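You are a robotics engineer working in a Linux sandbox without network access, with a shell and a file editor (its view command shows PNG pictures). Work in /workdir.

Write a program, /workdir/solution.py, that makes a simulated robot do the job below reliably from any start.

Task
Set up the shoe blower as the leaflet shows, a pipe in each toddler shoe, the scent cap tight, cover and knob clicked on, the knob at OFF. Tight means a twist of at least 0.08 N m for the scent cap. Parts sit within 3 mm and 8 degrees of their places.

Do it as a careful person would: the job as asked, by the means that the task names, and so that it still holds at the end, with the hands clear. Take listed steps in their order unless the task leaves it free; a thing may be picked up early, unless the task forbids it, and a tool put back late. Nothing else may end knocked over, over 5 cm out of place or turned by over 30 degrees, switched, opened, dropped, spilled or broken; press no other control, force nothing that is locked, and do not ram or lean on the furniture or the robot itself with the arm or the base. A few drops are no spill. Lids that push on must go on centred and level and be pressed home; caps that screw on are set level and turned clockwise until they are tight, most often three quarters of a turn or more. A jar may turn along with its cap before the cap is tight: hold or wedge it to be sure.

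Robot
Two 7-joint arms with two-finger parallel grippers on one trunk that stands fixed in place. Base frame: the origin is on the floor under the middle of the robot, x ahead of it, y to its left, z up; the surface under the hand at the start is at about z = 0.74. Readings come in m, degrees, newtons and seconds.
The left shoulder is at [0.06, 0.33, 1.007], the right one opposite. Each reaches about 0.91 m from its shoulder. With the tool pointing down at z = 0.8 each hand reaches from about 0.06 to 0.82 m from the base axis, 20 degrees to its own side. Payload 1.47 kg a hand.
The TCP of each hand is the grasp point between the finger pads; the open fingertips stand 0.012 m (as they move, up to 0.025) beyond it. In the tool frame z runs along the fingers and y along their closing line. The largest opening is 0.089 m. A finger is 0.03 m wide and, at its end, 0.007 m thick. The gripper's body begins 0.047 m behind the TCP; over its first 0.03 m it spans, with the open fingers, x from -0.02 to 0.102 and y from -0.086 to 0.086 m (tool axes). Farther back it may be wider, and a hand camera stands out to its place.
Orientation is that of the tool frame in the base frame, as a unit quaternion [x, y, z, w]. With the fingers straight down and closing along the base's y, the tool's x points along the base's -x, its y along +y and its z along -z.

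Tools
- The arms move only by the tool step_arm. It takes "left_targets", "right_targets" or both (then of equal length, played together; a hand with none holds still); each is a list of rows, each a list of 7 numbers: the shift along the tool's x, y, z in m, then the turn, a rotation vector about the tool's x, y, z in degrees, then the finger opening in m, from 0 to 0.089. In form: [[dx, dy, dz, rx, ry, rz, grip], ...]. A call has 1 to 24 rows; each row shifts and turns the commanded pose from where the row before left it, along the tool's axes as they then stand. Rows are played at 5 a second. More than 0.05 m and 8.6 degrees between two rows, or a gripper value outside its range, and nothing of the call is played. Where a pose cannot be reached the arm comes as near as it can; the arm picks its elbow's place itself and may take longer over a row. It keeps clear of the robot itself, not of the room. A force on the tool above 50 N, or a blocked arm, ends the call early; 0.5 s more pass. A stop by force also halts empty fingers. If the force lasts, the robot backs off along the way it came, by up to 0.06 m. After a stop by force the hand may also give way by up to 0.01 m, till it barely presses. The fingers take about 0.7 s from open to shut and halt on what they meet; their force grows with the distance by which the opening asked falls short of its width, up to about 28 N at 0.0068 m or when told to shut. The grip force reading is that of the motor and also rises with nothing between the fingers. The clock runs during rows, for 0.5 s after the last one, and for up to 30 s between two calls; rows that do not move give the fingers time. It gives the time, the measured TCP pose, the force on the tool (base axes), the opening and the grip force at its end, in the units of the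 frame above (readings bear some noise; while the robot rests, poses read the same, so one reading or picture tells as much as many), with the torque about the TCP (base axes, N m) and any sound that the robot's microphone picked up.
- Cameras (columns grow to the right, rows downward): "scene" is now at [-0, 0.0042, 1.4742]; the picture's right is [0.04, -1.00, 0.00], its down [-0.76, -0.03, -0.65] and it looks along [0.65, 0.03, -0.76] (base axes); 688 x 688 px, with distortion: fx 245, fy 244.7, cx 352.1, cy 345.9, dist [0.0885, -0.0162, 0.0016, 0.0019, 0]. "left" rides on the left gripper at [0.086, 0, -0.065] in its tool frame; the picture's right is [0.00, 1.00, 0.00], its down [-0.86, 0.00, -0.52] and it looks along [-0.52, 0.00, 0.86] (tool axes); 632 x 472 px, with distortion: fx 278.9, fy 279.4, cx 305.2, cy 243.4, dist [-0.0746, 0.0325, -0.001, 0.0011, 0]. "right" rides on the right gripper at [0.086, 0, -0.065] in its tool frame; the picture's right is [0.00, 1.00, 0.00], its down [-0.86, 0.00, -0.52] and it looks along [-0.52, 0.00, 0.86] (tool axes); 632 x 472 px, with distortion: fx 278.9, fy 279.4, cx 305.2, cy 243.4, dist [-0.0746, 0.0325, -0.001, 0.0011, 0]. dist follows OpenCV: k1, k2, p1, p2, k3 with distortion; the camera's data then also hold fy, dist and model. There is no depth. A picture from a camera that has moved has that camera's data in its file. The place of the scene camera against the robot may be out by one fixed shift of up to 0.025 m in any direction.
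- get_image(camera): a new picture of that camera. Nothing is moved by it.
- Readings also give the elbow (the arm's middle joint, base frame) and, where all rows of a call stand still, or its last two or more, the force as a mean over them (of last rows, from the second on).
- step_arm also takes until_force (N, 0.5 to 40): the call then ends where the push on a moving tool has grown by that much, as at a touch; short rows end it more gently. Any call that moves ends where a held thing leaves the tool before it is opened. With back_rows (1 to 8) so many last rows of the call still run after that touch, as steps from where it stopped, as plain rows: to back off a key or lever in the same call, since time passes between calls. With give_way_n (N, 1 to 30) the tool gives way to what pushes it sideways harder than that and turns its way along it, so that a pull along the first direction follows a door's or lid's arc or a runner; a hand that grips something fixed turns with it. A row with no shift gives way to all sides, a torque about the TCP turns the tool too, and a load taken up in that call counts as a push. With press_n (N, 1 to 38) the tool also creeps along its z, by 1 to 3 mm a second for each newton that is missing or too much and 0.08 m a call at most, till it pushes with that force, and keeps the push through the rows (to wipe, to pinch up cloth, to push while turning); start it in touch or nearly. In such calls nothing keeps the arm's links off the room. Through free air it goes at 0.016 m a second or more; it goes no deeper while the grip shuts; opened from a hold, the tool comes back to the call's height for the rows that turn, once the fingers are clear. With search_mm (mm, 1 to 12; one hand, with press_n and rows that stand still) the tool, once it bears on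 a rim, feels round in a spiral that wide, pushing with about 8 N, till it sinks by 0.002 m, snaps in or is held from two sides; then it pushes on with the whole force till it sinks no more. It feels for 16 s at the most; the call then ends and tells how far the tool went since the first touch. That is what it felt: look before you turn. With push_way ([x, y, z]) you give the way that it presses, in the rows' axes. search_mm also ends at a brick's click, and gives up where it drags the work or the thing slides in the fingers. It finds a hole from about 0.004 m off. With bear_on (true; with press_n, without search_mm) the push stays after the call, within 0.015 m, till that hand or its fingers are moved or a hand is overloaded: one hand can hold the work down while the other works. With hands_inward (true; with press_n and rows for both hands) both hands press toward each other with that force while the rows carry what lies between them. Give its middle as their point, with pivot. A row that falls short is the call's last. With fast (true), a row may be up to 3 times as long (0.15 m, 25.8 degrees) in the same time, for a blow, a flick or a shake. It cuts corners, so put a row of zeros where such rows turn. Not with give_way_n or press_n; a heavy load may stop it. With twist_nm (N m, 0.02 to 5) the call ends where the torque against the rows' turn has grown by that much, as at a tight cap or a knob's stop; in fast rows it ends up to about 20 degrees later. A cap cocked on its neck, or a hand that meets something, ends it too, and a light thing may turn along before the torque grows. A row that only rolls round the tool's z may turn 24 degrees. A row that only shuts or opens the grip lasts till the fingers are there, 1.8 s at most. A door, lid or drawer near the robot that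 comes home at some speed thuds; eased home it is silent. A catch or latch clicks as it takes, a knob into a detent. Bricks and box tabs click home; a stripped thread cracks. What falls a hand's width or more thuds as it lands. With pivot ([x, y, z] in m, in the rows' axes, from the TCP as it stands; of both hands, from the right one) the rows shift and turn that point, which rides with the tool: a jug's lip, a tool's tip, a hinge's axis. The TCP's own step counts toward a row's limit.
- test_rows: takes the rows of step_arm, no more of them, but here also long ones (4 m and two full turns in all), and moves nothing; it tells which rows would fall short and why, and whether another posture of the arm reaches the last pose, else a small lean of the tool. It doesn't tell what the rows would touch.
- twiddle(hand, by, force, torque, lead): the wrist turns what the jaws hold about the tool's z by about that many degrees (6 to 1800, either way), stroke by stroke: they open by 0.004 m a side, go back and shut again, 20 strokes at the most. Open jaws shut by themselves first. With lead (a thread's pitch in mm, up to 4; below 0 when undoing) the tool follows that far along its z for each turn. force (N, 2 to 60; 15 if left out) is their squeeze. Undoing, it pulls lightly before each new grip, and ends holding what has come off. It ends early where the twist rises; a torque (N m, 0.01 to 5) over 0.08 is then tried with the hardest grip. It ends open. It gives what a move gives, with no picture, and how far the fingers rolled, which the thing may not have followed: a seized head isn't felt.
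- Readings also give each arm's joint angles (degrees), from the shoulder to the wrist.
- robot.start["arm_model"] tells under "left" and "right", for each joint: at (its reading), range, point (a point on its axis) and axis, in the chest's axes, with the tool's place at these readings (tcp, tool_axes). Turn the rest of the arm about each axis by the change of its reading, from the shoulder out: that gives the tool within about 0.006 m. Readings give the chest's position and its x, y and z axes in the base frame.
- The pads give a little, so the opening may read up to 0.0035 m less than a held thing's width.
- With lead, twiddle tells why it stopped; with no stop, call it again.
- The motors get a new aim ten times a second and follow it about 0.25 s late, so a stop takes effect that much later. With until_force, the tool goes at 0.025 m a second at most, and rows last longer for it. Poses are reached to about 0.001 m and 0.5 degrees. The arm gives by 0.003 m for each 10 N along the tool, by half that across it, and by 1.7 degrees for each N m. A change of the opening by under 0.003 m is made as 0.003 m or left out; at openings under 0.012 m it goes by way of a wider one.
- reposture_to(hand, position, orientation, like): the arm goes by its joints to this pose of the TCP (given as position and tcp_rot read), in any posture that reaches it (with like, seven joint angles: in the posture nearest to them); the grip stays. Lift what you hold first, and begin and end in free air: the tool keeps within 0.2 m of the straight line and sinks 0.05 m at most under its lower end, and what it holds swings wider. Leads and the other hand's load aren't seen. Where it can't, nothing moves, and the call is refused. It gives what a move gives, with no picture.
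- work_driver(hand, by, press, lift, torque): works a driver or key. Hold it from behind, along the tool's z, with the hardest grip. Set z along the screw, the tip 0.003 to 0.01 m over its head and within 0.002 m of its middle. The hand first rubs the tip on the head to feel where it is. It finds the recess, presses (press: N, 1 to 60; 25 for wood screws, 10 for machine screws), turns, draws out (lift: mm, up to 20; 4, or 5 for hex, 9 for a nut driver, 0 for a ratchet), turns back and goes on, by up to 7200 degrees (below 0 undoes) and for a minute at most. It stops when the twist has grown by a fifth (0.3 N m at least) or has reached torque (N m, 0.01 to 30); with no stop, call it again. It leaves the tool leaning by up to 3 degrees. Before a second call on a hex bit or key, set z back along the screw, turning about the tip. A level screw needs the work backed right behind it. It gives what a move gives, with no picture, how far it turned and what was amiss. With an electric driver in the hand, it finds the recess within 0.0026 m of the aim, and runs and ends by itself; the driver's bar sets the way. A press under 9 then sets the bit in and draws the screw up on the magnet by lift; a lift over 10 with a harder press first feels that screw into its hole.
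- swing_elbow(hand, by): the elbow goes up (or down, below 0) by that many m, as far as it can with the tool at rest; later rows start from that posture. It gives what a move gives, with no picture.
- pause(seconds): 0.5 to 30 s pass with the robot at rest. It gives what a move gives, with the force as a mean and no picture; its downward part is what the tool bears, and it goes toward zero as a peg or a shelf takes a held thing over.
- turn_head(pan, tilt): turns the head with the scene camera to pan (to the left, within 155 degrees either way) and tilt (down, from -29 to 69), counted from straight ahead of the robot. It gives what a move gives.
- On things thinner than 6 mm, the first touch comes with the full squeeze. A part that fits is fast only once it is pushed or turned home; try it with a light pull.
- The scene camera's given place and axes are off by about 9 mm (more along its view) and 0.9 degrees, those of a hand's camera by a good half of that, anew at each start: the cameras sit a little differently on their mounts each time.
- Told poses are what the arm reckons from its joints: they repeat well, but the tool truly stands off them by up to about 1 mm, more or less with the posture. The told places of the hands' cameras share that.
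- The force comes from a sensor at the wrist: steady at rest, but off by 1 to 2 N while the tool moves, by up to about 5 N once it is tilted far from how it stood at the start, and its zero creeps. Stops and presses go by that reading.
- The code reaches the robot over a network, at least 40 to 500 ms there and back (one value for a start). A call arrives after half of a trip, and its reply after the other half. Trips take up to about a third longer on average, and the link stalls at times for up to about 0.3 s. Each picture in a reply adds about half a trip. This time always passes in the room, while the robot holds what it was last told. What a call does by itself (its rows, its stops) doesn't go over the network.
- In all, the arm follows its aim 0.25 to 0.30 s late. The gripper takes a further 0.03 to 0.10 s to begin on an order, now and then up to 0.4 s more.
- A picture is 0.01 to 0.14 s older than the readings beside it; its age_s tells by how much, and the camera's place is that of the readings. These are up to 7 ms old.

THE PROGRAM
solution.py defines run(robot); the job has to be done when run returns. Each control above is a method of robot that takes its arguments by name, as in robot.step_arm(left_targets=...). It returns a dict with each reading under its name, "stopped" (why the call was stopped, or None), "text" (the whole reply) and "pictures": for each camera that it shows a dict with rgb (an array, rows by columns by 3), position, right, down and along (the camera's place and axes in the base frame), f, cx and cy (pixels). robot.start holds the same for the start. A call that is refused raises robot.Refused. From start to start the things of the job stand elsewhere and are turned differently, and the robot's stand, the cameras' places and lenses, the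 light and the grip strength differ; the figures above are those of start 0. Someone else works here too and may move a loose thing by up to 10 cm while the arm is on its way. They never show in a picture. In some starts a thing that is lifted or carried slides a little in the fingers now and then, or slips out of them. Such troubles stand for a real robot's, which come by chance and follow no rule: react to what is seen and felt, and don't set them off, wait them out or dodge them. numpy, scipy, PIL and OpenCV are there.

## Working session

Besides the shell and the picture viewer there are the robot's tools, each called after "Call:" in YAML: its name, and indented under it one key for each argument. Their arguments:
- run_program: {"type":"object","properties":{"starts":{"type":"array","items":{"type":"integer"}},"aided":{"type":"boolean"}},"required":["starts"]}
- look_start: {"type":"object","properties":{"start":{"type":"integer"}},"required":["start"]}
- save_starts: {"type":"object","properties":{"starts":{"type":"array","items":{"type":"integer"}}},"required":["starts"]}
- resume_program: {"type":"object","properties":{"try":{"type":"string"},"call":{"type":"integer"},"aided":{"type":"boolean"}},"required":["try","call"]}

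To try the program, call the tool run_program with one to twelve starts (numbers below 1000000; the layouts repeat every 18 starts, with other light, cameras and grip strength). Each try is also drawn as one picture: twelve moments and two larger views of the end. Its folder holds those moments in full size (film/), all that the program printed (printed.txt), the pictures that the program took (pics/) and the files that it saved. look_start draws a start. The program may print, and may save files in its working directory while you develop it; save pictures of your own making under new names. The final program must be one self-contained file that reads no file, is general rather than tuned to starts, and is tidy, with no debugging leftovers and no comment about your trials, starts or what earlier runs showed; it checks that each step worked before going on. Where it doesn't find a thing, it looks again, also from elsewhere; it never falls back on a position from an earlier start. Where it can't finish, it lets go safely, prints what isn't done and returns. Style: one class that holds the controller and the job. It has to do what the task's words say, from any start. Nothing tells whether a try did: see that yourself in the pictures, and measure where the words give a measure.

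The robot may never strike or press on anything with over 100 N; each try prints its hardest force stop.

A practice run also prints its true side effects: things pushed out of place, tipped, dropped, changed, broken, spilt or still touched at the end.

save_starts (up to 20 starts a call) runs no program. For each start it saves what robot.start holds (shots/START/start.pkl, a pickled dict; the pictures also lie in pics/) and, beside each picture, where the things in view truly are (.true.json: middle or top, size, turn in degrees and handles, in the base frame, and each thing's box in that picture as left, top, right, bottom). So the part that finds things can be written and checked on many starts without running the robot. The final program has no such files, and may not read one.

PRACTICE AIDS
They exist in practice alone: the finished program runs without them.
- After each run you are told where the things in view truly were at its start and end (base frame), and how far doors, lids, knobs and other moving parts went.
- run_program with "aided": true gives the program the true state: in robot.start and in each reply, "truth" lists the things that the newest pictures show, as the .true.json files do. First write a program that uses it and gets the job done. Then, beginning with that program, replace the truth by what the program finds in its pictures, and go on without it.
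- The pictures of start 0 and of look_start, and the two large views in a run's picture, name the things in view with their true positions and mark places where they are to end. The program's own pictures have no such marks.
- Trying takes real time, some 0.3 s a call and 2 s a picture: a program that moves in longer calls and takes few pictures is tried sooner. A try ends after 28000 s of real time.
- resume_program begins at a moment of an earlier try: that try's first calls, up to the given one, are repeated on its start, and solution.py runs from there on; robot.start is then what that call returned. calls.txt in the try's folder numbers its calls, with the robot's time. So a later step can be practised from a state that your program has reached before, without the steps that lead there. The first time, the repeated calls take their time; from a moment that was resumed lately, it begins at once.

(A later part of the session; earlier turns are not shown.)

```bash
cd /workdir && cat dev/p4_things.py | sed -n 1,202p; cat dev/dbg.py; cat dev/mk.sh; cat dev/c2.py
```

```text
# ---------------------------------------------------------------- the blower and its parts

SPIGOTS, CUPS = (150, 55, -55, -150), (0, -58, -116, -174)
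NECK, SHAFT, SLOT = (62, -20), (62, -140), (62, 125)
DECK, SHOE_X = 45, -123
TABLE, MAT = 0.74, 6 * MM
SUPPORTS = (TABLE, TABLE + 8 * MM)


def blower_mesh():
    rounding = [(55.2 + 4.7 * np.cos(a), 205.1 + 4.7 * np.cos(a), 40.3 + 4.7 * np.sin(a))
                for a in np.radians([0, 30, 60, 90])]
    body = casing([(59.9, 209.8, 6), *rounding, (0, 0, DECK)], CREAM, (31.4, 0), 6 * MM)
    spigots = [lathe([(10.85, DECK), (10.85, 62.4), (9.5, 64.7), (0, 64.7)], BLACK, (0, y)) for y in SPIGOTS]
    neck = lathe([(16.45, DECK), (16.45, 70.7), (12.45, 70.7), (12.45, DECK)], BLACK, NECK)
    slot = casing([(10.8, 43.7, DECK), (10.8, 43.7, 72), (7.6, 40.5, 72), (7.6, 40.5, DECK)], BLACK, SLOT)
    side = [(-41.4, 0), (-45.1, 16.8), (-65.3, 26), (-105.9, 26), (-154, 33.6), (-190.9, 27.3), (-204.8, 0)]
    sole = np.array(side + [(x, -y) for x, y in side[-2:0:-1]])
    outlines = [stroke(sole + (0, y), 6.4, 4.1, PINK if y > 0 else SKY) for y in SPIGOTS]
    return joined(body, neck, slot, *spigots, *outlines)


def reach_of(opening):
    """How far the finger tips stand beyond the tool's centre."""
    return np.sqrt(0.055 ** 2 - (opening / 2 - 0.0085) ** 2) - 0.0297


def hand_blocks(opening):
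    """The fingers, their links and the gripper's body as boxes in the tool frame."""
    half, end = opening / 2 / MM, reach_of(opening) / MM
    finger = ((15, 0, 7, 0, 42), (10, 7, 13, 12, 42), (15, -2, 20, 36, 56), (17, 0, 32, 49, 75),
              (15, 25, 42 - 0.11 * half, 57 + 0.18 * half, 85), (12, 25, 52 - 0.22 * half, 65 + 0.3 * half, 100))
    boxes = [((-x, side * (half + inner), end - back), (x, side * (half + outer), end - front))
             for side in (1, -1) for x, inner, outer, front, back in finger]
    return np.sort(boxes + [((-37, -52, -160), (37, 52, -47))], axis=1)


def tips_mesh(opening):
    """The finger tips as the hand's camera sees them against the room."""
    half, end = opening / 2 / MM, reach_of(opening) / MM
    mesh = joined(*[loft([oblong(x, y, end - back, (0, side * (half + out)))
                          for x, y, out, back in ((10.4, 7, 4.9, 36), (14.55, 3.85, 3.7, 1.6), (0, 0, 3.7, 1.6))], BLACK)
                    for side in (1, -1)])
    mesh.sharp[:] = False
    return mesh


def pipe_mesh():
    """A U of tube: its bar runs from the origin along -x, with the plug below the origin and the nozzle at the far end."""
    plug = [(np.eye(4), radius, z)
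            for radius, z in ((0, -41.5), (10.7, -41.5), (10.7, -25), (13.9, -25), (13.9, -20), (10.5, -20))]
    bends = [(shift(x, 0, -15) @ spin(1, -first - angle) @ shift(15, 0, 0), 10.5, 0)
             for x, first in ((-15, 0), (-70, 90)) for angle in range(0, 91, 15)]
    nozzle = [(shift(-85, 0, 0) @ spin(1, 180), radius, z)
              for radius, z in ((10.5, 35.5), (10.5, 43), (7.3, 49.5), (5.9, 71), (0, 71))]
    rings = [apply(frame, circle(radius, z, corners=20)) for frame, radius, z in plug + bends + nozzle]
    return loft(rings, [GREY] * (len(rings) - 5) + [ORANGE] * 4)


def shoe_mesh(paint):
    """A shoe with its toe toward +x."""
    rings = np.array([mirrored(np.column_stack(ring)) for ring in (
        ((-77.5, -72, -53.5, -28, -2, 28, 55, 73, 77.5),
         (0, 13, 18.5, 21, 24.5, 28, 22, 9, 0), [0] * 9),
        ((-78.5, -73.5, -53.5, -28, -2, 28, 56, 75, 78),
         (0, 13.5, 20, 20, 23.5, 27.5, 24, 11, 0), (8.5, 8, 8, 10, 10, 10, 9, 10, 10)),
        ((-76, -70.5, -54, -30, -4, 26, 51, 70, 73),
         (0, 12.5, 19.5, 21, 22.5, 26, 21.5, 10.5, 0), (28, 28, 26, 28, 28, 24, 21, 20, 19)),
        ((-73, -68, -54, -34, -10, 8, 22, 31, 33),
         (0, 12, 17, 17, 16, 14.5, 11, 6, 0), (48, 47, 44, 44, 46, 43, 39, 38, 38)),
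        ((-71, -67, -54, -33.5, -14, -12, -16, -18, -19),
         (0, 12, 18.5, 19, 13, 14, 10, 5.5, 0), (53, 53, 49, 46, 52, 55, 57.5, 59.5, 60)))])
    body = loft([rings[0] * (1, 0, 1), *rings, rings[-1] * (0.5, 0, 0) + (-20, 0, 25)],
                [ANY, WHITE, paint, paint, paint, ANY], 4 * MM)
    body.sharp = (body.coats[:, 0] != body.coats[:, 1]) & ((body.points[:, 2] < 0.03) | (body.points[:, 0] > -0.02))
    return joined(body, cord(np.roll(rings[-1], 8, 0)[:17], 2.3, WHITE))


def filter_mesh():
    profile = ((0, 0, -6.8), (34.7, 17.6, -6.8), (39.9, 22.4, -6.8), (39.9, 22.4, 6.8), (34.7, 17.6, 6.8), (0, 0, 6.8))
    return loft([np.roll(oblong(*ring), 1, 1) for ring in profile], [WHITE, AZURE, AZURE, AZURE, WHITE])


def make_kind(name, mesh, count=1, paint=ANY, anchors=((0, 0, 0),), radius=12, leans=((0, 0), (90, 0)), period=180,
              least=0.3, lookalikes=(np.eye(4),), marks=()):
    """A kind of part and how to find it.

    anchors are points amid the paint that it is sought by, leans are turns about x and y that it may rest at, and
    marks (light points, dark points, their normal, their contrast) tell its lookalike poses apart.
    """
    headings = spin(2, np.arange(0, period, 15))[:, None]
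    rests = np.array([np.concatenate(headings @ spin(0, x) @ spin(1, y) @ shift(np.multiply(anchors, -MM)))
                      for x, y in leans])
    corners = mesh.triangles.reshape(-1, 3)
    ways = np.array([way for way in product((-1, -0.4, 0, 0.4, 1), repeat=3) if any(way)])
    return Record(name=name, mesh=mesh, count=count, paint=paint, radius=radius * MM, rests=rests, least=least,
                  lookalikes=np.array(lookalikes),
                  hull=corners[np.unique(np.argmax(corners @ ways.T, 0))], tree=cKDTree(mesh.skin),
                  marks=[(np.multiply(light, MM), np.multiply(dark, MM), normal, contrast)
                         for light, dark, normal, contrast in marks])


def lattice(xs, ys, zs):
    return np.array(list(product(xs, ys, zs)), float)


BLOWER = make_kind("blower", blower_mesh())
CARTRIDGE = make_kind("cartridge", lathe([(0, -21), (10.75, -21), (11.85, -18), (11.85, 18), (10.75, 21), (0, 21)], GREEN),
                      1, GREEN, lattice([0], [0], [-8, 0, 8]), least=0.35)
FILTER = make_kind("filter", filter_mesh(), 1, AZURE, lattice([0], range(-32, 33, 16), [14]),
                   leans=((0, 0), (0, 90), (0, -90)), least=0.25)
KNOB = make_kind("knob", lathe([(0, -9.7), (15.8, -9.7), (15.8, 5), (14.85, 9.9), (0, 9.9)], RED), 1, RED, period=360,
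                 lookalikes=np.concatenate(spin(0, [0, 180])[:, None] @ spin(2, np.arange(0, 360, 1.5))),
                 marks=[(lattice(range(4, 14), (-0.7, 0, 0.7), [10.5]), lattice(range(4, 12), (-6, 6), [9.9]), UP, 0.2)])
CAP = make_kind("cap", lathe([(0, -15), (20, -15), (20, 15), (0, 15)], GREEN), 1, GREEN, radius=18, least=0.35,
                lookalikes=spin(0, [0, 180]), marks=[(circle(18.7, -15), circle(13, -15), -UP, 0.15)])
COVER = make_kind("cover", block((-13.9, -46.9, -14.5), (13.9, 46.9, 14.5), SLATE),
                  1, SLATE, lattice([0], range(-32, 33, 16), [0]), 16,
                  leans=[(0, 0)], least=0.4, lookalikes=spin(1, [0, 90, 180, 270]),
                  marks=[(lattice((-5, 0, 5), np.arange(-31.5, 32, 7), [14.5]),
                          lattice((-5, 0, 5), range(-35, 36, 7), [14.5]), UP, 0.06),
                         (np.zeros((0, 3)), lattice((-5, 0, 5), range(-35, 36, 7), [-14.5]), -UP, 0.6)])
RISER = make_kind("riser", lathe([(11.2, -25), (15, -25), (15, 25), (11.2, 25), (11.2, -25)], [CREAM, CREAM, CREAM, ANY]),
                  4, CREAM, lattice([0], [0], [-8, 0, 8]), 15, least=0.4)
RED_SHOE, BLUE_SHOE = (make_kind(name, shoe_mesh(paint), 2, paint, lattice((0, 15, 30, 45), [0], [27]), 28,
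                                 ((0, 0), (90, 0), (-90, 0)), 360, 0.23)
                       for name, paint in (("red shoe", RED), ("blue shoe", BLUE)))
PIPE = make_kind("pipe", pipe_mesh(), 4, ORANGE, [(-85, 0, -52)], 9,
                 list(product((0, -30, 30, -60, 60, -90, 90), (0, 20, -20))), 360)
TRAY = make_kind("tray", joined(block((-299.3, -199.7, 0), (29.2, 29, 8), ANY, 5 * MM),
                                *[lathe([(15, 8), (15, 45), (11.5, 45), (11.5, 8)], [GREY, GREY, ANY], (0, y))
                                  for y in CUPS]))
SHOES = (RED_SHOE, BLUE_SHOE)
PARTS = (*SHOES, RISER, FILTER, CAP, CARTRIDGE, KNOB, PIPE, COVER)


def spot_blower(view):
    """The blower's rough pose, from the pink and blue outlines on its mat, and how well they match."""
    def sharpened(warmth):
        return (gaussian_filter(warmth, 1.6) - gaussian_filter(warmth, 5)).astype(np.float32)

    cell, half, mesh = 3 * MM, 80, BLOWER.mesh
    xs, ys = np.arange(0.1, 1.1, cell), np.arange(-0.7, 0.7, cell)
    grid = np.stack(np.meshgrid(xs, ys, [TABLE + MAT], indexing="ij"), -1)[:, :, 0]
    pixels, depth = project(view, grid)
    tone = lookup(view.tone, pixels)
    warmth = sharpened(np.clip(tone[..., 0] - tone[..., 1], -0.4, 0.4) * lookup(view.clear, pixels) * (depth > 0.05))
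    energy = cv2.matchTemplate(warmth ** 2, np.ones((2 * half + 1,) * 2, np.float32), cv2.TM_CCORR)
    printed, best = np.isin(mesh.paints, (PINK, SKY)), (-1.0, None)
    for yaw in range(-60, 61, 3):
        frame = spin(2, yaw) @ shift(-SHOE_X * MM, 0, 0)
        row, column = np.rint(apply(frame, mesh.skin[printed])[:, :2] / cell + half).astype(int).T
        pattern = np.zeros((2 * half + 1,) * 2)
        pattern[row, column] = np.where(mesh.paints[printed] == PINK, 1, -1)
        pattern = sharpened(pattern)
        matches = cv2.matchTemplate(warmth, pattern / np.linalg.norm(pattern), cv2.TM_CCORR) / np.sqrt(energy + 0.013)
        _, match, _, (column, row) = cv2.minMaxLoc(matches)
        if match > best[0]:
            best = (match, shift(*grid[row + half, column + half, :2], TABLE) @ frame)
    return best


def spot_tray(views, things):
    """The tray, from the pipes that still stand in its cups; a list of one or none."""
    screens, tries = screens_of(things), []
    standing = [thing.pose for thing in things if thing.kind is PIPE and tilt_of(thing.pose) < 5]
    for pipe, y in product(standing[:2], CUPS):
        pose = shift(*pipe[:2, 3], TABLE) @ spin(2, yaw_of(pipe)) @ shift(0, -y * MM, 0)
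        pose = fit(TRAY.mesh, pose, views, screens, SLID, (6.0, 3.0, 1.5))
        tries.append(Record(kind=TRAY, pose=pose, score=agreement(TRAY.mesh, pose, views, screens)))
    return sorted((tray for tray in tries if tray.score > TRAY.least), key=lambda tray: -tray.score)[:1]


def deck_colour(views, pose):
    """The colour of the blower's top, which serves as white."""
    points, colours = apply(pose, lattice((22, 28, 34, 40), range(-195, 196, 10), [DECK]) * MM), []
    for view in views:
        pixels, depth = project(view, points)
        colours.append(lookup(view.rgb, pixels)[lookup(view.clear, pixels) & (depth > 0.05)])
    return np.percentile(np.concatenate(colours), 65, axis=0)


def calibrate(views, errors, pose, blurs, screens=()):
    """Finds a camera's errors (of its place and lens), and where the blower stands, from its edges and the finger tips'."""
    doubt = np.r_[[10 * MM] * 3, [0.012] * 3, 0.01, 0.01, 2.5, 2.5, 0.05, 0.05, 0.1 * MM, 2e-4, 2e-4, 0.01]
    first, values = shift(*pose[:2, 3], TABLE) @ spin(2, yaw_of(pose)), np.r_[errors, np.zeros(6)]
    for blur in blurs:
        pose, rows = first @ twist(values[10:]), []
        for view in views:
            correct(view, values[:10])
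            bare = Record(**{**vars(view), "hand": view.hand[:0]})
            lines = [(outline(view, BLOWER.mesh, pose, screens), 1)]
            lines += [(outline(bare, tips_mesh(view.opening), view.tool), 0)] * (blur < 5)
            for line, fixed in lines:
                if len(line.weight):
                    motion = np.c_[-motion_across(view, line, view.pose[:3, 3]) @ np.kron(np.eye(2), view.pose[:3, :3]),
                                   (line.pixels - view.centre) * line.across, line.across,
                                   motion_across(view, line, pose[:3, 3]) @ np.kron(np.eye(2), pose[:3, :3]) * fixed]
                    rows.append((motion, line.weight, *colour_steps(view, line, int(2.5 * blur) + 1)))
        values += step_toward(rows, blur, doubt, values)
    return values[:10], first @ twist(values[10:])


# ================= dev only
import os, sys, time, pickle, traceback, resource
np.set_printoptions(precision=1, suppress=True, linewidth=200, sign=' ')
TRUTH = {'pipe': ('air pipe', spin(2, 90) @ shift(.041, 0, .031)), 'riser': ('riser tube', np.eye(4)), 'cartridge': ('scent cartridge', np.eye(4)),
         'cap': ('scent cap', np.eye(4)), 'filter': ('air filter', np.eye(4)), 'cover': ('filter cover', np.eye(4)), 'knob': ('timer knob', np.eye(4)),
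         'red shoe': ('red toddler shoe', shift(0, 0, -.03)), 'blue shoe': ('blue toddler shoe', shift(0, 0, -.03))}
KIND = {k.name: k for k in (*PARTS, BLOWER, TRAY)}
def V(v): return '(' + ' '.join('%.1f' % x for x in v) + ')'
def desc(T):
    z = T[:3, 2]; return 'l%d>%d h%d' % (180 - tilt_of(T), np.degrees(np.arctan2(z[1], z[0])), wrap(yaw_of(T) + 180))
FITS, LAST = [], [0, 0]
def best_fit(mesh, views, screens, guesses, real=best_fit):
    best, g = (-1.0, None), 0
    for i, guess in enumerate(guesses):
        r = real(mesh, views, screens, [guess])
        if r[0] > 1.12 * best[0]: best, g = r, i
    LAST[:] = best[0], g; FITS.append(tuple(LAST)); return best
class Spy:
    def __init__(s, robot, job): s.r, s.job, s.n, s.start, s.Refused, s.truth, s.pic = robot, job, 0, robot.start, robot.Refused, None, 0
    def __getattr__(s, name):
        def call(**kw):
            try: r = getattr(s.r, name)(**kw)
            except s.Refused as e: s.job.log('    REFUSED', name, str(e)[:150]); raise
            s.n += 1
            if name == 'get_image':
                s.truth = r.get('truth'); s.pic += 1; p = dict(r['pictures'][kw['camera']]); p['truth'] = s.truth
                p['rgb'] = cv2.imencode('.png', p['rgb'])[1]; p['snap'] = s.job.snapshot(); p['camera'] = kw['camera']
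                pickle.dump(p, open('p%03d.pkl' % s.pic, 'wb'))
            elif name != 'pause':
                h = kw.get('hand') or ('left' if 'left_targets' in kw else 'right')
                o = {k: v for k, v in kw.items() if k in ('press_n', 'until_force', 'search_mm', 'twist_nm')}
                stop = (r['stopped'] or '').split('): ')[-1][:45]
                print(s.n, '%.0f' % r['time_s'], name[:4], h[0], o or '', V((np.array(r[h + '_position']) - s.job.origin()) * 1000), 'F', V(r[h + '_wrist_force']), 'M', r[h + '_torque'], 'w%.1f' % (r[h + '_gripper_width'] * 1000),
                      np.round(r[h + '_joint angles']).astype(int).tolist() if name[0] == 'r' else '', stop, r.get('heard') or '', file=s.job.calls)
                if r.get('heard') or stop and 'asked' not in stop: s.job.log('    !', name[:4], o, stop, r.get('heard') or '')
            return r
        return call
class Dbg(ShoeBlowerJob):
    def __init__(s, robot):
        s.calls = open('moves.txt', 'w', buffering=1); super().__init__(robot); s.robot = Spy(robot, s)
    def origin(s): return s.blower.pose[:3, 3] if s.blower else np.zeros(3)
    def log(s, *a): print('%4d %3d' % (s.state['time_s'], s.robot.n), *a)
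    def snapshot(s):
        L = s.load
        return dict(things=[(t.kind.name, t.pose) for t in s.things], errors=dict(s.errors), white=dict(s.white), state={k: v for k, v in s.state.items() if k not in ('pictures', 'arm_model', 'text', 'truth')},
                    load=L and dict(hand=L.hand, hold=L.hold, index=[t is L.thing for t in s.things].index(True)))
    def err(s, kind, pose):
        if kind.name not in TRUTH or not s.robot.truth: return ''
        name, T = TRUTH[kind.name]; c = apply(pose, inverse(T)[None, :3, 3])[0]; K = [k for k in s.robot.truth if k['name'] == name]
        if not K: return 'T?'
        k = min(K, key=lambda k: np.linalg.norm(c - k['centre'])); t = tilt_of(pose)
        return 'T' + V((c - k['centre']) * 1000) + ' t%.0f/%d' % (min(t, 180 - t) if kind.name in ('riser', 'cartridge', 'filter') else t, k['tilt'])
    def survey(s):
        t = time.process_time(); super().survey()
        s.log('SURVEY', s.blower.pose[:3, 3] * 1000, '%.2f' % yaw_of(s.blower.pose), 'cpu%d' % (time.process_time() - t), ' '.join('%s%d' % (k.kind.name[:3], k.score * 100) for k in s.things[1:]))
    def search(s, kind, near):
        if len(s.all_of(kind)) < kind.count:
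            s.log('  SEARCH', kind.name, V((near - s.origin()) * 1000)); super().search(kind, near); k = s.things[-1]
            s.log('  FOUND', V((k.pose[:3, 3] - s.origin()) * 1000), 't%d' % tilt_of(k.pose), '%.2f' % k.score, s.err(kind, k.pose), 'p%d' % s.robot.pic)
    def plan(s, seat):
        t = time.process_time(); c = super().plan(seat); g = c.grasp.pose
        s.log('PLAN', seat.kind.name, c.hand[0].upper(), '%.1f w%d' % (c.cost, c.grasp.width * 1000), V((c.start[:3, 3] - s.origin()) * 1000), desc(c.start @ g), '->',
              'seat' if c.place.kind else 'station', V((c.end[:3, 3] - s.origin()) * 1000), desc(c.end @ g), 'cpu%.0f' % (time.process_time() - t))
        return c
    def relocate(s, thing, views, guesses):
        old = thing.pose
        try: super().relocate(thing, views, guesses)
        finally: s.log('    fit', 'pick' if guesses[0][1] is RESTING else 'exam', 'p%d %.2f g%d' % (s.robot.pic, *LAST), V((thing.pose - old)[:3, 3] * 1000), '%.1f' % gap(old, thing.pose)[1], s.err(thing.kind, thing.pose))
    def take_aim(s, place, end):
        L = s.load; old = L.hold; n = len(FITS); s.aim = super().take_aim(place, end); d = Rotation.from_matrix(L.hold[:3, :3] @ old[:3, :3].T).as_rotvec(degrees=True)
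        s.log('    SLIP held p%d' % s.robot.pic if gap(L.hold, old)[0] > .003 else '    fit held p%d' % s.robot.pic, V((L.hold - old)[:3, 3] * 1000), V(d), s.err(L.thing.kind, L.thing.pose)); return s.aim
    def reach_for(s, carry):
        super().reach_for(carry); t = carry.thing; print('      imprint p%d' % s.robot.pic, len(carry.edges.points), s.err(t.kind, t.pose), file=s.calls)
    def move_blower(s, pose):
        if s.seats[0].pose is not None: s.log('  BLOWER MOVED', V((pose - s.blower.pose)[:3, 3] * 1000), '%.2f' % gap(pose, s.blower.pose)[1])
        super().move_blower(pose)
    def anchor(s, view, point):
        c = super().anchor(view, point); print('      anchor', V((apply(c, point[None])[0] - point) * 1000), file=s.calls); return c
    def press(s, hand, newtons, rows=6, **o):
        r = super().press(hand, newtons, rows, **o)
        if 'search_mm' in o: s.log('    SPIRAL', [v for k, v in s.state.items() if 'first touch' in k])
        return r
    def put(s, place, aim):
        h = s.load.hand
        try: super().put(place, aim)
        finally: s.log('  put', V((s.tool(h) - aim)[:3, 3] * 1000), '%.1f' % gap(s.tool(h), aim)[1])
    def lift(s):
        super().lift(); L = s.load
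        if L.thing.kind.name in s.drops:
            s.drops.remove(L.thing.kind.name); seat = next(k for k in s.seats if not k.done); T = s.tool(L.hand); rng = np.random.default_rng(int(s.state['time_s']))
            p = T[:3, 3] + rng.uniform(.2, .6) * (seat.pose[:3, 3] - T[:3, 3]); p[0] = min(p[0], s.origin()[0] - .06) - rng.uniform(0, .1); p[2] = TABLE + .12
            s.travel(L.hand, pose_of(p, T[:3, :3])); T = s.tool(L.hand)
            if L.thing.kind in (*SHOES, KNOB, CAP, FILTER):
                way = (T @ L.hold)[:3, 1 if L.thing.kind is FILTER else 0]; ends = [pose_of(T[:3, 3] + .02 * UP, Rotation.from_rotvec(way * a, degrees=True).as_matrix() @ T[:3, :3]) for a in (65, -65, 50, -50, 35, -35)]
                ok = np.isfinite(strains(L.hand, np.array(ends), s.scene()))
                if ok.any(): s.swing(L.hand, ends[ok.argmax()])
            s.log('DROP', L.thing.kind.name, V((s.tool(L.hand)[:3, 3] - s.origin()) * 1000), 't%d' % tilt_of(s.tool(L.hand) @ L.hold)); s.set_grip(L.hand, OPEN); s.set_grip(L.hand, 0.0); s.stay(L.hand, 2)
    def slide(s, place, end): s.log('  SLIDE'); return super().slide(place, end)
    def twist_cap(s, seat, stroke):
        a = s.tool(stroke.hand); r = super().twist_cap(seat, stroke)
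        s.log('    twist', stroke.hand[0], desc(a), '%d/%d' % (r[0], stroke.angle), 'z%.1f' % ((seat.part.pose[2, 3] - TABLE) * 1000), r[1]); return r
    def push_home(s, seat): s.log('PUSH', seat.kind.name); return super().push_home(seat)
    def is_home(s, seat):
        r = super().is_home(seat); a, b, c = s.misfit(seat, seat.part); s.log('  HOME' if r else '  NOTHOME', seat.kind.name, '%.1f %.1f %.1f' % (a * 1000, b * 1000, c)); return r
DROPPING = False
def run(robot):
    sys.stdout = open('log.txt', 'w', buffering=1); job = Dbg(robot)
    job.drops = []; print(os.getcwd())
    if DROPPING: job.drops = [k.name for k in PARTS]; job.seats = [job.seats[i] for i in (0, 1, 2, 3, 4, 5, 9, 10, 13)]
    if ONLY: job.seats = [job.seats[i] for i in ONLY]
    try: job.run()
    except Exception: traceback.print_exc(file=sys.stdout)
    job.log('END cpu %d mem %d' % (time.process_time(), resource.getrusage(resource.RUSAGE_SELF).ru_maxrss / 1024))
#!/bin/bash
# mk.sh final | mk.sh dbg [seat indices as python list]
cd /workdir/dev; P="p0_head.py p1_kin.py p2_mesh.py p3_vision.py p4_things.py p5_plan.py p6_job.py"
if [ "$1" = final ]; then cat $P > ../solution.py; else (cat $P dbg.py; echo "ONLY = ${2:-None}") > ../solution.py; fi
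cd ..; python3 -c "import solution" && wc -l solution.py
# coverage: c2.py RUN kinds N : drop a part at random and see whether the planner gets it home
exec(open('/workdir/dev/h5.py').read().split("if __name__=='__main__':\n    v=pic")[0])
import io, contextlib
RESTS={'cartridge':[UPRIGHT,LYING],'filter':[UPRIGHT,LYING],'knob':[UPRIGHT,LYING,spin(0,180)],'cap':[UPRIGHT,LYING,spin(0,180)],'cover':list(spin(1,[0,90,180,270])),
       'riser':[UPRIGHT,LYING],'pipe':[spin(0,90),spin(0,-90)],'red shoe':[UPRIGHT,spin(0,95),spin(0,-95)],'blue shoe':[UPRIGHT,spin(0,95),spin(0,-95)]}
rng=np.random.default_rng(int(sys.argv[4]) if len(sys.argv)>4 else 0)
for idx in eval(sys.argv[2]):
  for ri,R in enumerate(RESTS[leaflet_order()[idx].kind.name]):
    res=[]
    for trial in range(int(sys.argv[3])):
        j=fake(pic(sys.argv[1],11))
        for s in j.seats[:idx]:
            s.part=j.spare(s.kind)[0]; s.part.pose=s.pose@s.settling; s.done=True
        seat=j.seats[idx]; t=j.spare(seat.kind)[0]; seat.part=t; a=t.pose[:3,3].copy(); sc=j.scene(t)
        for _ in range(300):
            p=a+rng.random()*(seat.pose[:3,3]-a)+rng.normal(size=3)*.06; x,y,_=apply(inverse(j.blower.pose),p[None])[0]
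            P=shift(p[0],p[1],0)@spin(2,rng.random()*360)@R@spin(2,rng.random()*360*(t.kind is KNOB))
            h=6*MM if -.212<x<-.028 and abs(y)<.212 else 8*MM if abs(y)>.24 and -.2<x<.1 else 0
            P[2,3]+=TABLE+h-apply(P,t.kind.hull)[:,2].min(); pts=apply(P,t.kind.mesh.skin)
            if x<.09 and sc.tree.query(pts[pts[:,2]>TABLE+.012])[0].min()>3*MM and not(-.03<x<.09 and abs(y)<.21): break
        t.pose=P; buf=io.StringIO(); t0=time.time()
        with contextlib.redirect_stdout(buf):
            try: play(j,seat)
            except RuntimeError as e: pass
        n=buf.getvalue().count('\n'); res.append('%s%d'%('' if seat.done else 'FAIL(%d,%d)'%(x*1e3,y*1e3),n))
    print(seat.kind.name,ri,*res,flush=True)
```

```bash
cd /workdir && grep -n "def hand_blocks" -A22 dev/p*.py | cut -c1-170; grep -n "def reach_of" -A5 dev/p*.py; sed -n 1,400p runs/027_start120/calls.txt | awk '{print}' | grep -n "get_image" | tail -5; ls runs/027_start120/pics | tail -150 | tr '\n' ' '; cat runs/027_start120/printed.txt | head -5
```

```text
dev/p4_things.py:29:def hand_blocks(opening):
dev/p4_things.py-30-    """The fingers, their links and the gripper's body as boxes in the tool frame."""
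dev/p4_things.py-31-    half, end = opening / 2 / MM, reach_of(opening) / MM
dev/p4_things.py-32-    finger = ((15, 0, 7, 0, 42), (10, 7, 13, 12, 42), (15, -2, 20, 36, 56), (17, 0, 32, 49, 75),
dev/p4_things.py-33-              (15, 25, 42 - 0.11 * half, 57 + 0.18 * half, 85), (12, 25, 52 - 0.22 * half, 65 + 0.3 * half, 100))
dev/p4_things.py-34-    boxes = [((-x, side * (half + inner), end - back), (x, side * (half + outer), end - front))
dev/p4_things.py-35-             for side in (1, -1) for x, inner, outer, front, back in finger]
dev/p4_things.py-36-    return np.sort(boxes + [((-37, -52, -160), (37, 52, -47))], axis=1)
dev/p4_things.py-37-
dev/p4_things.py-38-
dev/p4_things.py-39-def tips_mesh(opening):
dev/p4_things.py-40-    """The finger tips as the hand's camera sees them against the room."""
dev/p4_things.py-41-    half, end = opening / 2 / MM, reach_of(opening) / MM
dev/p4_things.py-42-    mesh = joined(*[loft([oblong(x, y, end - back, (0, side * (half + out)))
dev/p4_things.py-43-                          for x, y, out, back in ((10.4, 7, 4.9, 36), (14.55, 3.85, 3.7, 1.6), (0, 0, 3.7, 1.6))], BLACK)
dev/p4_things.py-44-                    for side in (1, -1)])
dev/p4_things.py-45-    mesh.sharp[:] = False
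dev/p4_things.py-46-    return mesh
dev/p4_things.py-47-
dev/p4_things.py-48-
dev/p4_things.py-49-def pipe_mesh():
dev/p4_things.py-50-    """A U of tube: its bar runs from the origin along -x, with the plug below the origin and the nozzle at the far end."""
dev/p4_things.py-51-    plug = [(np.eye(4), radius, z)
dev/p4_things.py:24:def reach_of(opening):
dev/p4_things.py-25-    """How far the finger tips stand beyond the tool's centre."""
dev/p4_things.py-26-    return np.sqrt(0.055 ** 2 - (opening / 2 - 0.0085) ** 2) - 0.0297
dev/p4_things.py-27-
dev/p4_things.py-28-
dev/p4_things.py-29-def hand_blocks(opening):
331:331 509.6 s get_image
334:334 517.4 s get_image
341:341 525.5 s get_image
347:347 532.7 s get_image
353:353 539.8 s get_image
467_left.json 467_left.png 474_left.json 474_left.png 479_left.json 479_left.png 486_left.json 486_left.png 498_left.json 498_left.png 504_left.json 504_left.png 522_left.json 522_left.png 527_left.json 527_left.png 535_left.json 535_left.png 540_left.json 540_left.png 544_left.json 544_left.png 555_left.json 555_left.png 560_left.json 560_left.png 577_left.json 577_left.png 580_left.json 580_left.png 588_right.json 588_right.png 593_right.json 593_right.png 600_right.json 600_right.png 610_right.json 610_right.png 613_right.json 613_right.png 616_right.json 616_right.png 620_right.json 620_right.png 623_right.json 623_right.png 626_right.json 626_right.png 629_right.json 629_right.png 632_right.json 632_right.png 635_right.json 635_right.png 639_right.json 639_right.png 642_right.json 642_right.png 645_right.json 645_right.png 648_right.json 648_right.png 651_right.json 651_right.png 654_right.json 654_right.png 658_right.json 658_right.png 661_right.json 661_right.png 664_right.json 664_right.png 667_right.json 667_right.png 670_right.json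 670_right.png 673_right.json 673_right.png 677_right.json 677_right.png 680_right.json 680_right.png 683_right.json 683_right.png 686_right.json 686_right.png 689_right.json 689_right.png 692_right.json 692_right.png 696_right.json 696_right.png 699_right.json 699_right.png 702_right.json 702_right.png 705_right.json 705_right.png 708_right.json 708_right.png 711_right.json 711_right.png 715_right.json 715_right.png 718_right.json 718_right.png 721_right.json 721_right.png 724_right.json 724_right.png 727_right.json 727_right.png 730_right.json 730_right.png 733_right.json 733_right.png 737_right.json 737_right.png 740_right.json 740_right.png 743_right.json 743_right.png 746_right.json 746_right.png 749_right.json 749_right.png 752_right.json 752_right.png 755_right.json 755_right.png 758_right.json 758_right.png 762_right.json 762_right.png 765_right.json 765_right.png 768_right.json 768_right.png 771_right.json 771_right.png 774_right.json 774_right.png 777_right.json 777_right.png 780_right.json 780_right.png 783_right.json 783_right.png 787_right.json 787_right.png riser: it slipped out of the fingers
riser: no grasp brings it to its place
riser: no grasp brings it to its place
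riser: no grasp brings it to its place
riser: no grasp brings it to its place
```

```bash
cd /workdir && cat > dev/pk.py <<'EOF'
# pk.py RUNDIR n1 n2 ... : montage of the pictures with these call numbers (rotated upright)
import sys,glob
from PIL import Image, ImageDraw
d=sys.argv[1]; fs={int(f.split('/')[-1].split('_')[0]):f for f in glob.glob('/workdir/runs/%s/pics/*.png'%d)}
ks=[min(fs,key=lambda k:abs(k-int(a))) for a in sys.argv[2:]]; W,H=(632,472) if len(ks)<=4 else (421,315); cols=2 if len(ks)<=4 else 4
out=Image.new('RGB',(W*cols,H*-(-len(ks)//cols)))
for n,k in enumerate(ks):
    im=Image.open(fs[k]).convert('RGB').rotate(180).resize((W,H),Image.LANCZOS); ImageDraw.Draw(im).text((3,3),fs[k].split('/')[-1],fill=(255,255,0)); out.paste(im,(n%cols*W,n//cols*H))
out.save('/workdir/v/a.png')
EOF
python3 dev/pk.py 027_start120 593 600 610 613 616 620 623 626; cp v/a.png v/b.png; awk '{printf "%s %s %s|", $1,$2,substr($4,1,3)}' runs/027_start125/calls.txt | cut -c1-100; grep get_image runs/027_start125/calls.txt | awk '{printf "%s:%d ", $1,$2}'
```

```text
1 4.2 rep|2 5.6 rep|3 6.7 pau|4 6.9 get|5 9.0 rep|6 10.1 pau|7 10.3 get|8 12.5 rep|9 13.7 pau|10 13.
4:6 7:10 10:13 13:20 17:29 20:38 23:42 26:48 34:88 40:94 45:99 56:113 60:117 79:161 82:167 89:180 92:182 97:188 106:200 112:206 119:213 124:219 132:231 137:236 143:242 154:259 158:262 176:290 179:296 202:337 207:345 215:360 220:364 226:371 238:389 242:392 259:417 263:426 284:460 290:472 299:486 305:491 311:498 324:514 328:518 343:552 346:559 352:569 358:577 364:583 431:697 434:704 441:713 447:718 453:725 466:741 470:744 490:776 493:783 500:796 505:802 511:812 514:818 517:825 524:838 529:843 536:851 540:860 543:864 551:877 556:882 566:896 569:901 572:908 580:922 585:928 590:935 594:944 597:947 603:958 608:962 617:976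 620:981 623:988 630:1001 635:1005 644:1018 647:1024 650:1030 656:1042 661:1046 671:1062 674:1068 677:1074 685:1086 690:1091 699:1104 702:1109 705:1116 710:1126 716:1132 725:1142 729:1150 732:1154 739:1166 743:1170 750:1182 753:1188 756:1194 763:1208 768:1213 771:1217 782:1230 787:1234 800:1253 804:1259 810:1271 813:1273 816:1277 828:1291 833:1297 849:1332 853:1341 860:1353 863:1356 866:1360 869:1367 875:1376 881:1382 887:1388 899:1402 903:1406 917:1424 922:1429 928:1438 933:1443 939:1450 949:1461 955:1466 970:1485 973:1491 981:1504 987:1510 993:1517 1003:1529 1008:1534 1015:1541 1019:1546 1024:1556 1028:1560 1031:1564 1048:1585 1052:1589 1060:1597 1064:1605 1070:1614 1076:1619 1082:1626 1094:1641 1097:1643 1105:1652 1109:1657 1116:1668 1121:1674 1127:1681 1142:1702 1147:1707 1157:1717 1161:1722 1169:1735 1174:1740 1179:1746 1190:1759 1194:1763 1209:1783 1213:1789 1217:1797 1221:1800 1228:1808 1243:1827 1246:1830 1261:1848 1265:1856 1272:1868 1278:1874 1285:1883 1297:1897 1303:1902 1317:1922 1320:1927 1327:1936 1331:1940 1337:1947 1348:1958 1353:1963 1370:1988 1373:1992 1378:2002 1385:2011 1391:2022 1398:2034 1404:2045 1411:2056 
```

View /workdir/v/b.png

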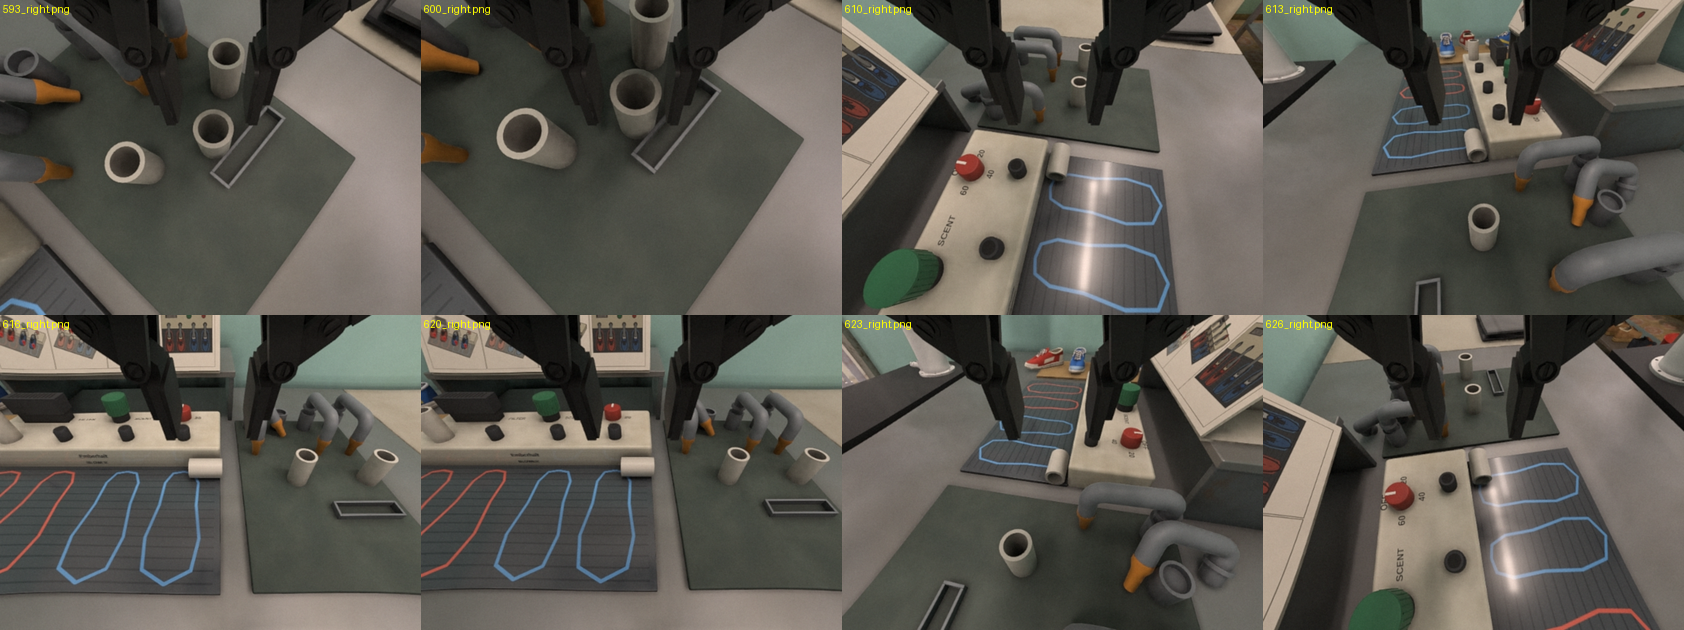

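```bash
cd /workdir && python3 dev/pk.py 027_start125 524 529 536 540 543 551 556 566 569 572 580 585 590 594 597 603
```

```text
(no output)
```

View /workdir/v/a.png

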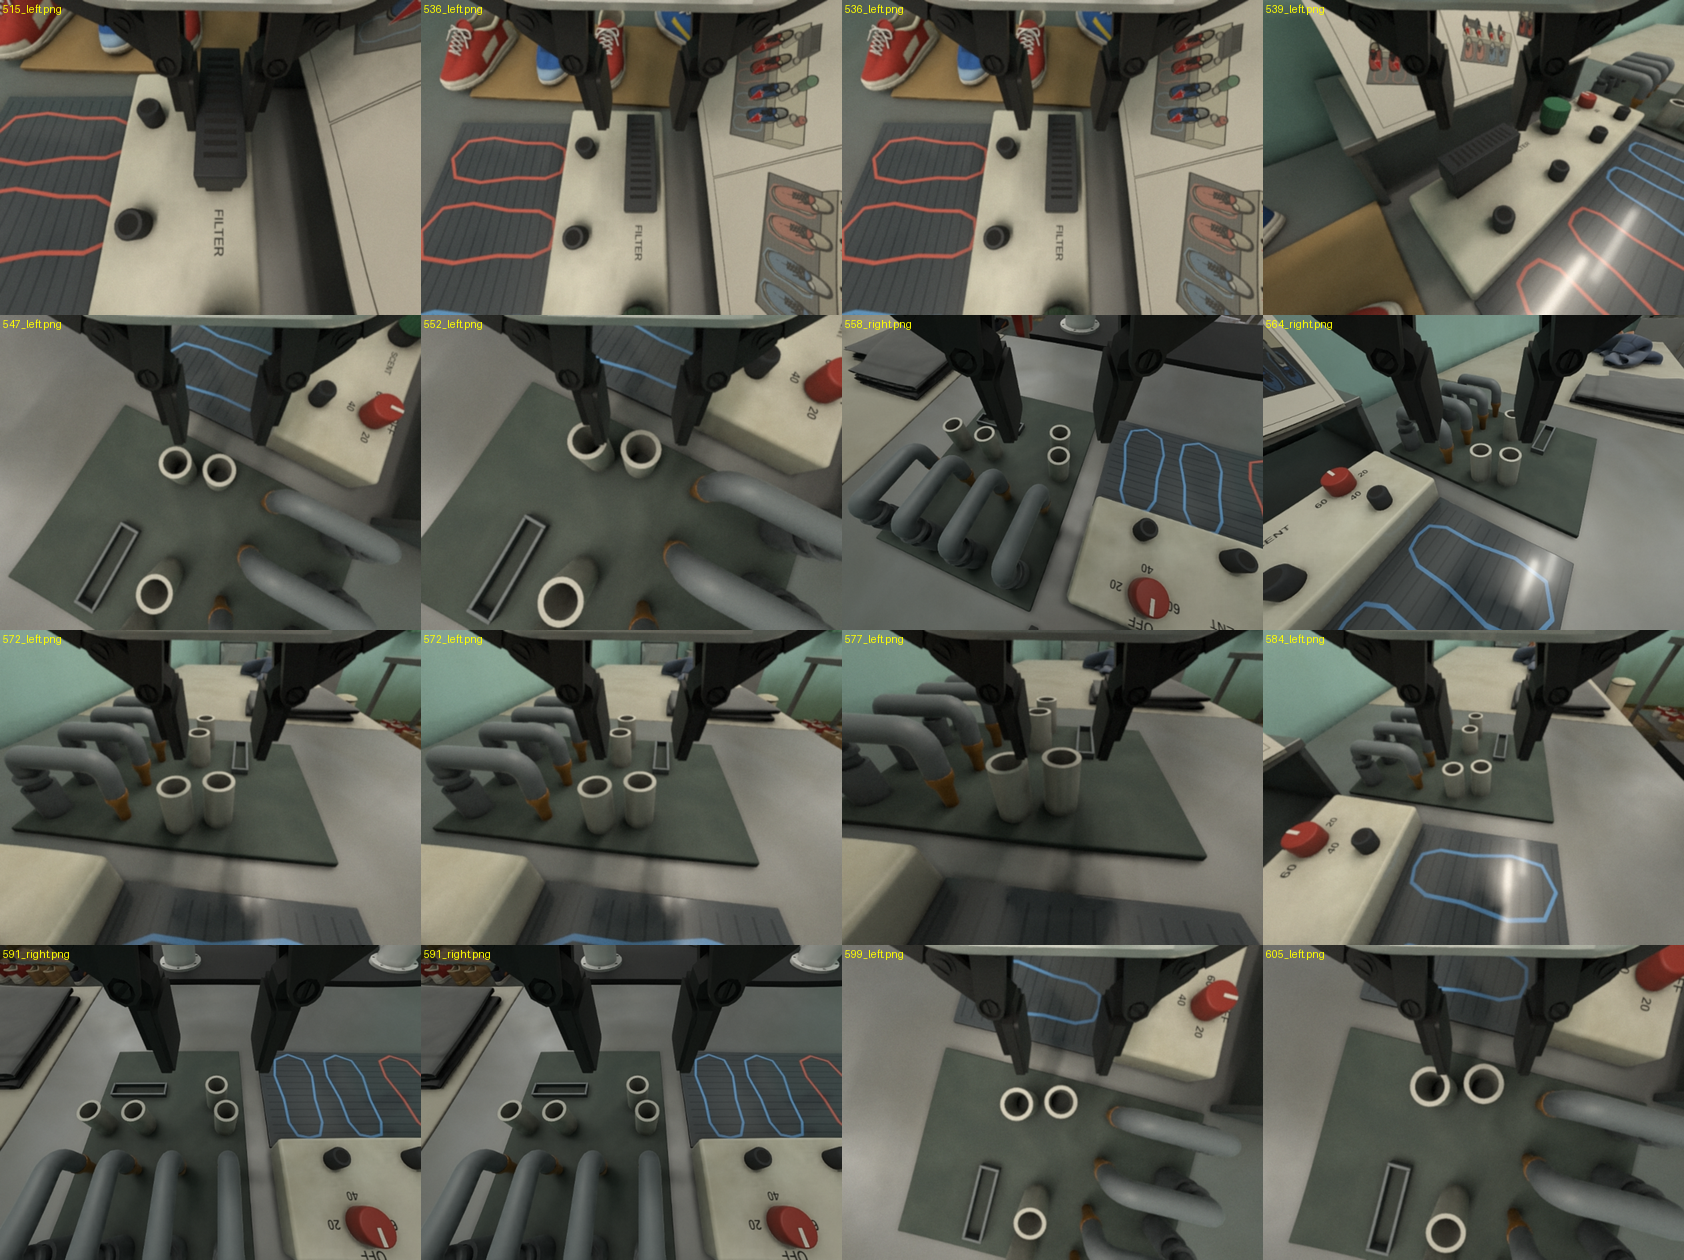

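```bash
cd /workdir && rm -rf dev_bak9 && cp -r dev dev_bak9; cat dev/h5.py; sed -n '/^def shows/,/^$/p;/^def screens_of/,/^$/p;/^def agreement/,/^$/p;/^def best_fit/,/^$/p;/^def imprint/,/^$/p;/^def held_fit/,/^$/p;/^def rested/,/^$/p;/^def seek/,/^def zzz/p' dev/p3_vision.py | cut -c1-170
```

```text
# offline: plan for the riser that was dropped in 018_start16, and find the leaning pipe of 018_start13
exec(open('/workdir/dev/t1.py').read().split("if __name__=='__main__':\n  for")[0])
def mark(j):
    for s in j.seats:
        for t in j.spare(s.kind):
            if gap(s.pose,t.pose)[0]<.012 and not s.done: s.part,s.done=t,True
def tell(j,c):
    g=c.grasp.pose; o=j.blower.pose[:3,3]
    print('  ',c.thing.kind.name,c.hand[0],'%.1f w%d'%(c.cost,c.grasp.width*1000),V((c.start[:3,3]-o)*1000),desc(c.start@g),'->','seat' if c.place.kind else 'station',V((c.end[:3,3]-o)*1000),'t%d'%tilt_of(c.end),desc(c.end@g),flush=True)
def play(j,seat):
    for _ in range(7):
        t=time.time(); c=j.plan(seat); tell(j,c); c.thing.pose=c.end
        if c.place.kind: seat.done=True; return
if __name__=='__main__':
    v=pic('018_start16',38); j=fake(v); mark(j)
    for t in j.all_of(RISER):
        if gap(j.seats[7].pose,t.pose)[0]<.012: print('ok')
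    j.seats=j.seats[5:]; play(j,j.seats[3])
    vs=[pic('018_start13',n) for n in range(1,15)]; j=fake(vs[-1]); j.things=[t for t in j.things]
    for n in range(9,15):
        j.views=vs[:n]; j.find(PIPE,[j.blower.pose[:3,3]+(.0877,-.389,0)],np.array([.2,.2,0]),.12); print(n,len(j.all_of(PIPE)))
        if len(j.all_of(PIPE))==4: print(j.things[-1].score,Dbg.err(Record(robot=Record(truth=vs[9].truth)),PIPE,j.things[-1].pose)); break
def shows(view, point):
    """Whether a point lies well within a picture, and near enough."""
    pixel, depth = project(view, point)
    return bool(0.05 < depth < 0.5 and np.all(np.abs(pixel - view.centre) < 0.8 * view.centre))

def agreement(mesh, pose, views, screens):
    """How well the pictures bear out a pose, from 0 to 1."""
    edges, seen, colour, skin = 0.0, 1e-9, 0.0, 1e-9
    every = slice(None, None, len(mesh.skin) // 250 + 1)
    points, normals, paints = apply(pose, mesh.skin[every]), mesh.normals[every] @ pose[:3, :3].T, mesh.paints[every]
    for view in views:
        line = outline(view, mesh, pose, screens)
        if len(line.weight) == 0:
            continue
        places, credit = colour_steps(view, line, 3)
        edges += line.weight @ np.max(credit * np.exp(-0.5 * (places / 1.2) ** 2), 1)
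        seen += line.weight.sum()
        pixels, depth = project(view, points)
        weight = (np.sum(normals * unit(view.pose[:3, 3] - points), 1)
                  * lookup(view.valid, pixels) * (paints != ANY) / depth ** 2)
        shown = np.flatnonzero((weight > 0) & (depth > 0.03))
        shown = shown[~hidden(view, points[shown], np.concatenate([apply(pose, mesh.triangles), view.hand, *screens]))]
        colour += weight[shown] @ likeness(lookup(view.tone, pixels[shown]), paints[shown])
        skin += weight[shown].sum()
    return edges / (seen + 60) * np.sqrt(colour / skin)

def imprint(view, mesh, pose, screens):
    """The mesh with its edges where a picture shows them, plus the screened ones: it finds the thing from that side."""
    line = outline(view, mesh, pose)
    if len(line.weight) == 0:
        return mesh
    screened = ~np.isin(line.index, outline(view, mesh, pose, screens).index)
    places, credit = colour_steps(view, line, 6)
    credit *= np.exp(-0.5 * (places / 3) ** 2)
    keep, places[screened] = screened | (credit.max(1) > 0.12), 0
    offsets = (np.take_along_axis(places, credit.argmax(1)[:, None], 1)
               * line.across / view.focal * project(view, line.points)[1][:, None])
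    points, index = apply(inverse(pose), line.points + offsets @ view.pose[:3, :2].T)[keep], line.index[keep]
    toward = unit(apply(inverse(pose), view.pose[None, :3, 3]) - points)
    return Record(**{**vars(mesh), "triangles": mesh.triangles[:0], "points": points,
                     "tangents": mesh.tangents[index], "coats": line.coats[keep],
                     "sides": np.stack([toward, toward], 1), "sharp": keep[keep], "length": mesh.length[index]})

def best_fit(mesh, views, screens, guesses):
    """The score and pose of the best fit from some guesses (pose, doubt, blurs); a later one has to be clearly better."""
    best = (-1.0, None)
    for pose, doubt, blurs in guesses:
        pose = fit(mesh, pose, views, screens, doubt, blurs)
        score = agreement(mesh, pose, views, screens)
        if score > 1.12 * best[0]:
            best = (score, pose)
    return best

def held_fit(edges, view, held):
    """Where a part in the fingers lies; any change needs proof, and a slide downward the least."""
    guesses = [(held, HELD, FINE), *[(shift(0, 0, -sag * MM) @ held, SAGGED, FINE) for sag in (4, 8, 12)],
               (held, SLIPPED, WIDE)]
    poses = np.array([fit(edges, pose, [view], [], doubt, blurs, view.tool[:3, :3]) for pose, doubt, blurs in guesses])
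    moves = apply(poses - held, edges.skin).mean(1)
    sags = np.maximum(-moves[:, 2], 0)
    proof = 1 + gap(poses, held)[1] / 40 + np.linalg.norm(moves + np.outer(sags, UP), axis=1) / (25 * MM) + sags / (60 * MM)
    proof[1:] += 0.1
    return poses[np.argmax([agreement(edges, pose, [view], []) for pose in poses] / proof)]

def rested(kind, pose, supports):
    """The pose laid flat on the nearest of some heights, if it is nearly so."""
    level = levelled(kind, pose)
    above = apply(level, kind.hull)[:, 2].min() - np.array(supports)
    for flat in (shift(0, 0, -above[np.argmin(np.abs(above))]) @ level, level):
        if np.linalg.norm(apply(flat, kind.hull) - apply(pose, kind.hull), axis=1).max() < 3 * MM:
            return flat
    return pose

def screens_of(things):
    return [apply(thing.pose, thing.kind.mesh.triangles) for thing in things]

def seek(kind, views, low, high, known, wanted):
    """Finds up to so many things of one kind within a box, besides the known things."""
    found = []
    while len(found) < wanted:
        count, alike = len(found), [thing for thing in known + found if kind.paint in thing.kind.mesh.paints]
        screens = screens_of(known + found)
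        rough = likely_poses(kind, [without(view, alike) for view in views], low, high, wanted - count)
        fits = [fit(kind.mesh, pose, views, screens, LOOSE) for pose in rough
                if all(sunk_into(kind, pose, thing) < 0.5 for thing in alike)]
        scores = np.array([agreement(kind.mesh, pose, views, screens) for pose in fits])
        for index in np.argsort(-scores):
            if len(found) < wanted and all(sunk_into(kind, fits[index], thing) < 0.2 for thing in known + found):
                score, pose = refined(kind, fits[index], views, screens_of(known + found))
                if score < kind.least * (1.3 if len(found) > count else 1):
                    break
                found.append(Record(kind=kind, pose=turned_to_marks(kind, pose, views), score=score))
        if len(found) == count:
            break
    return found
```

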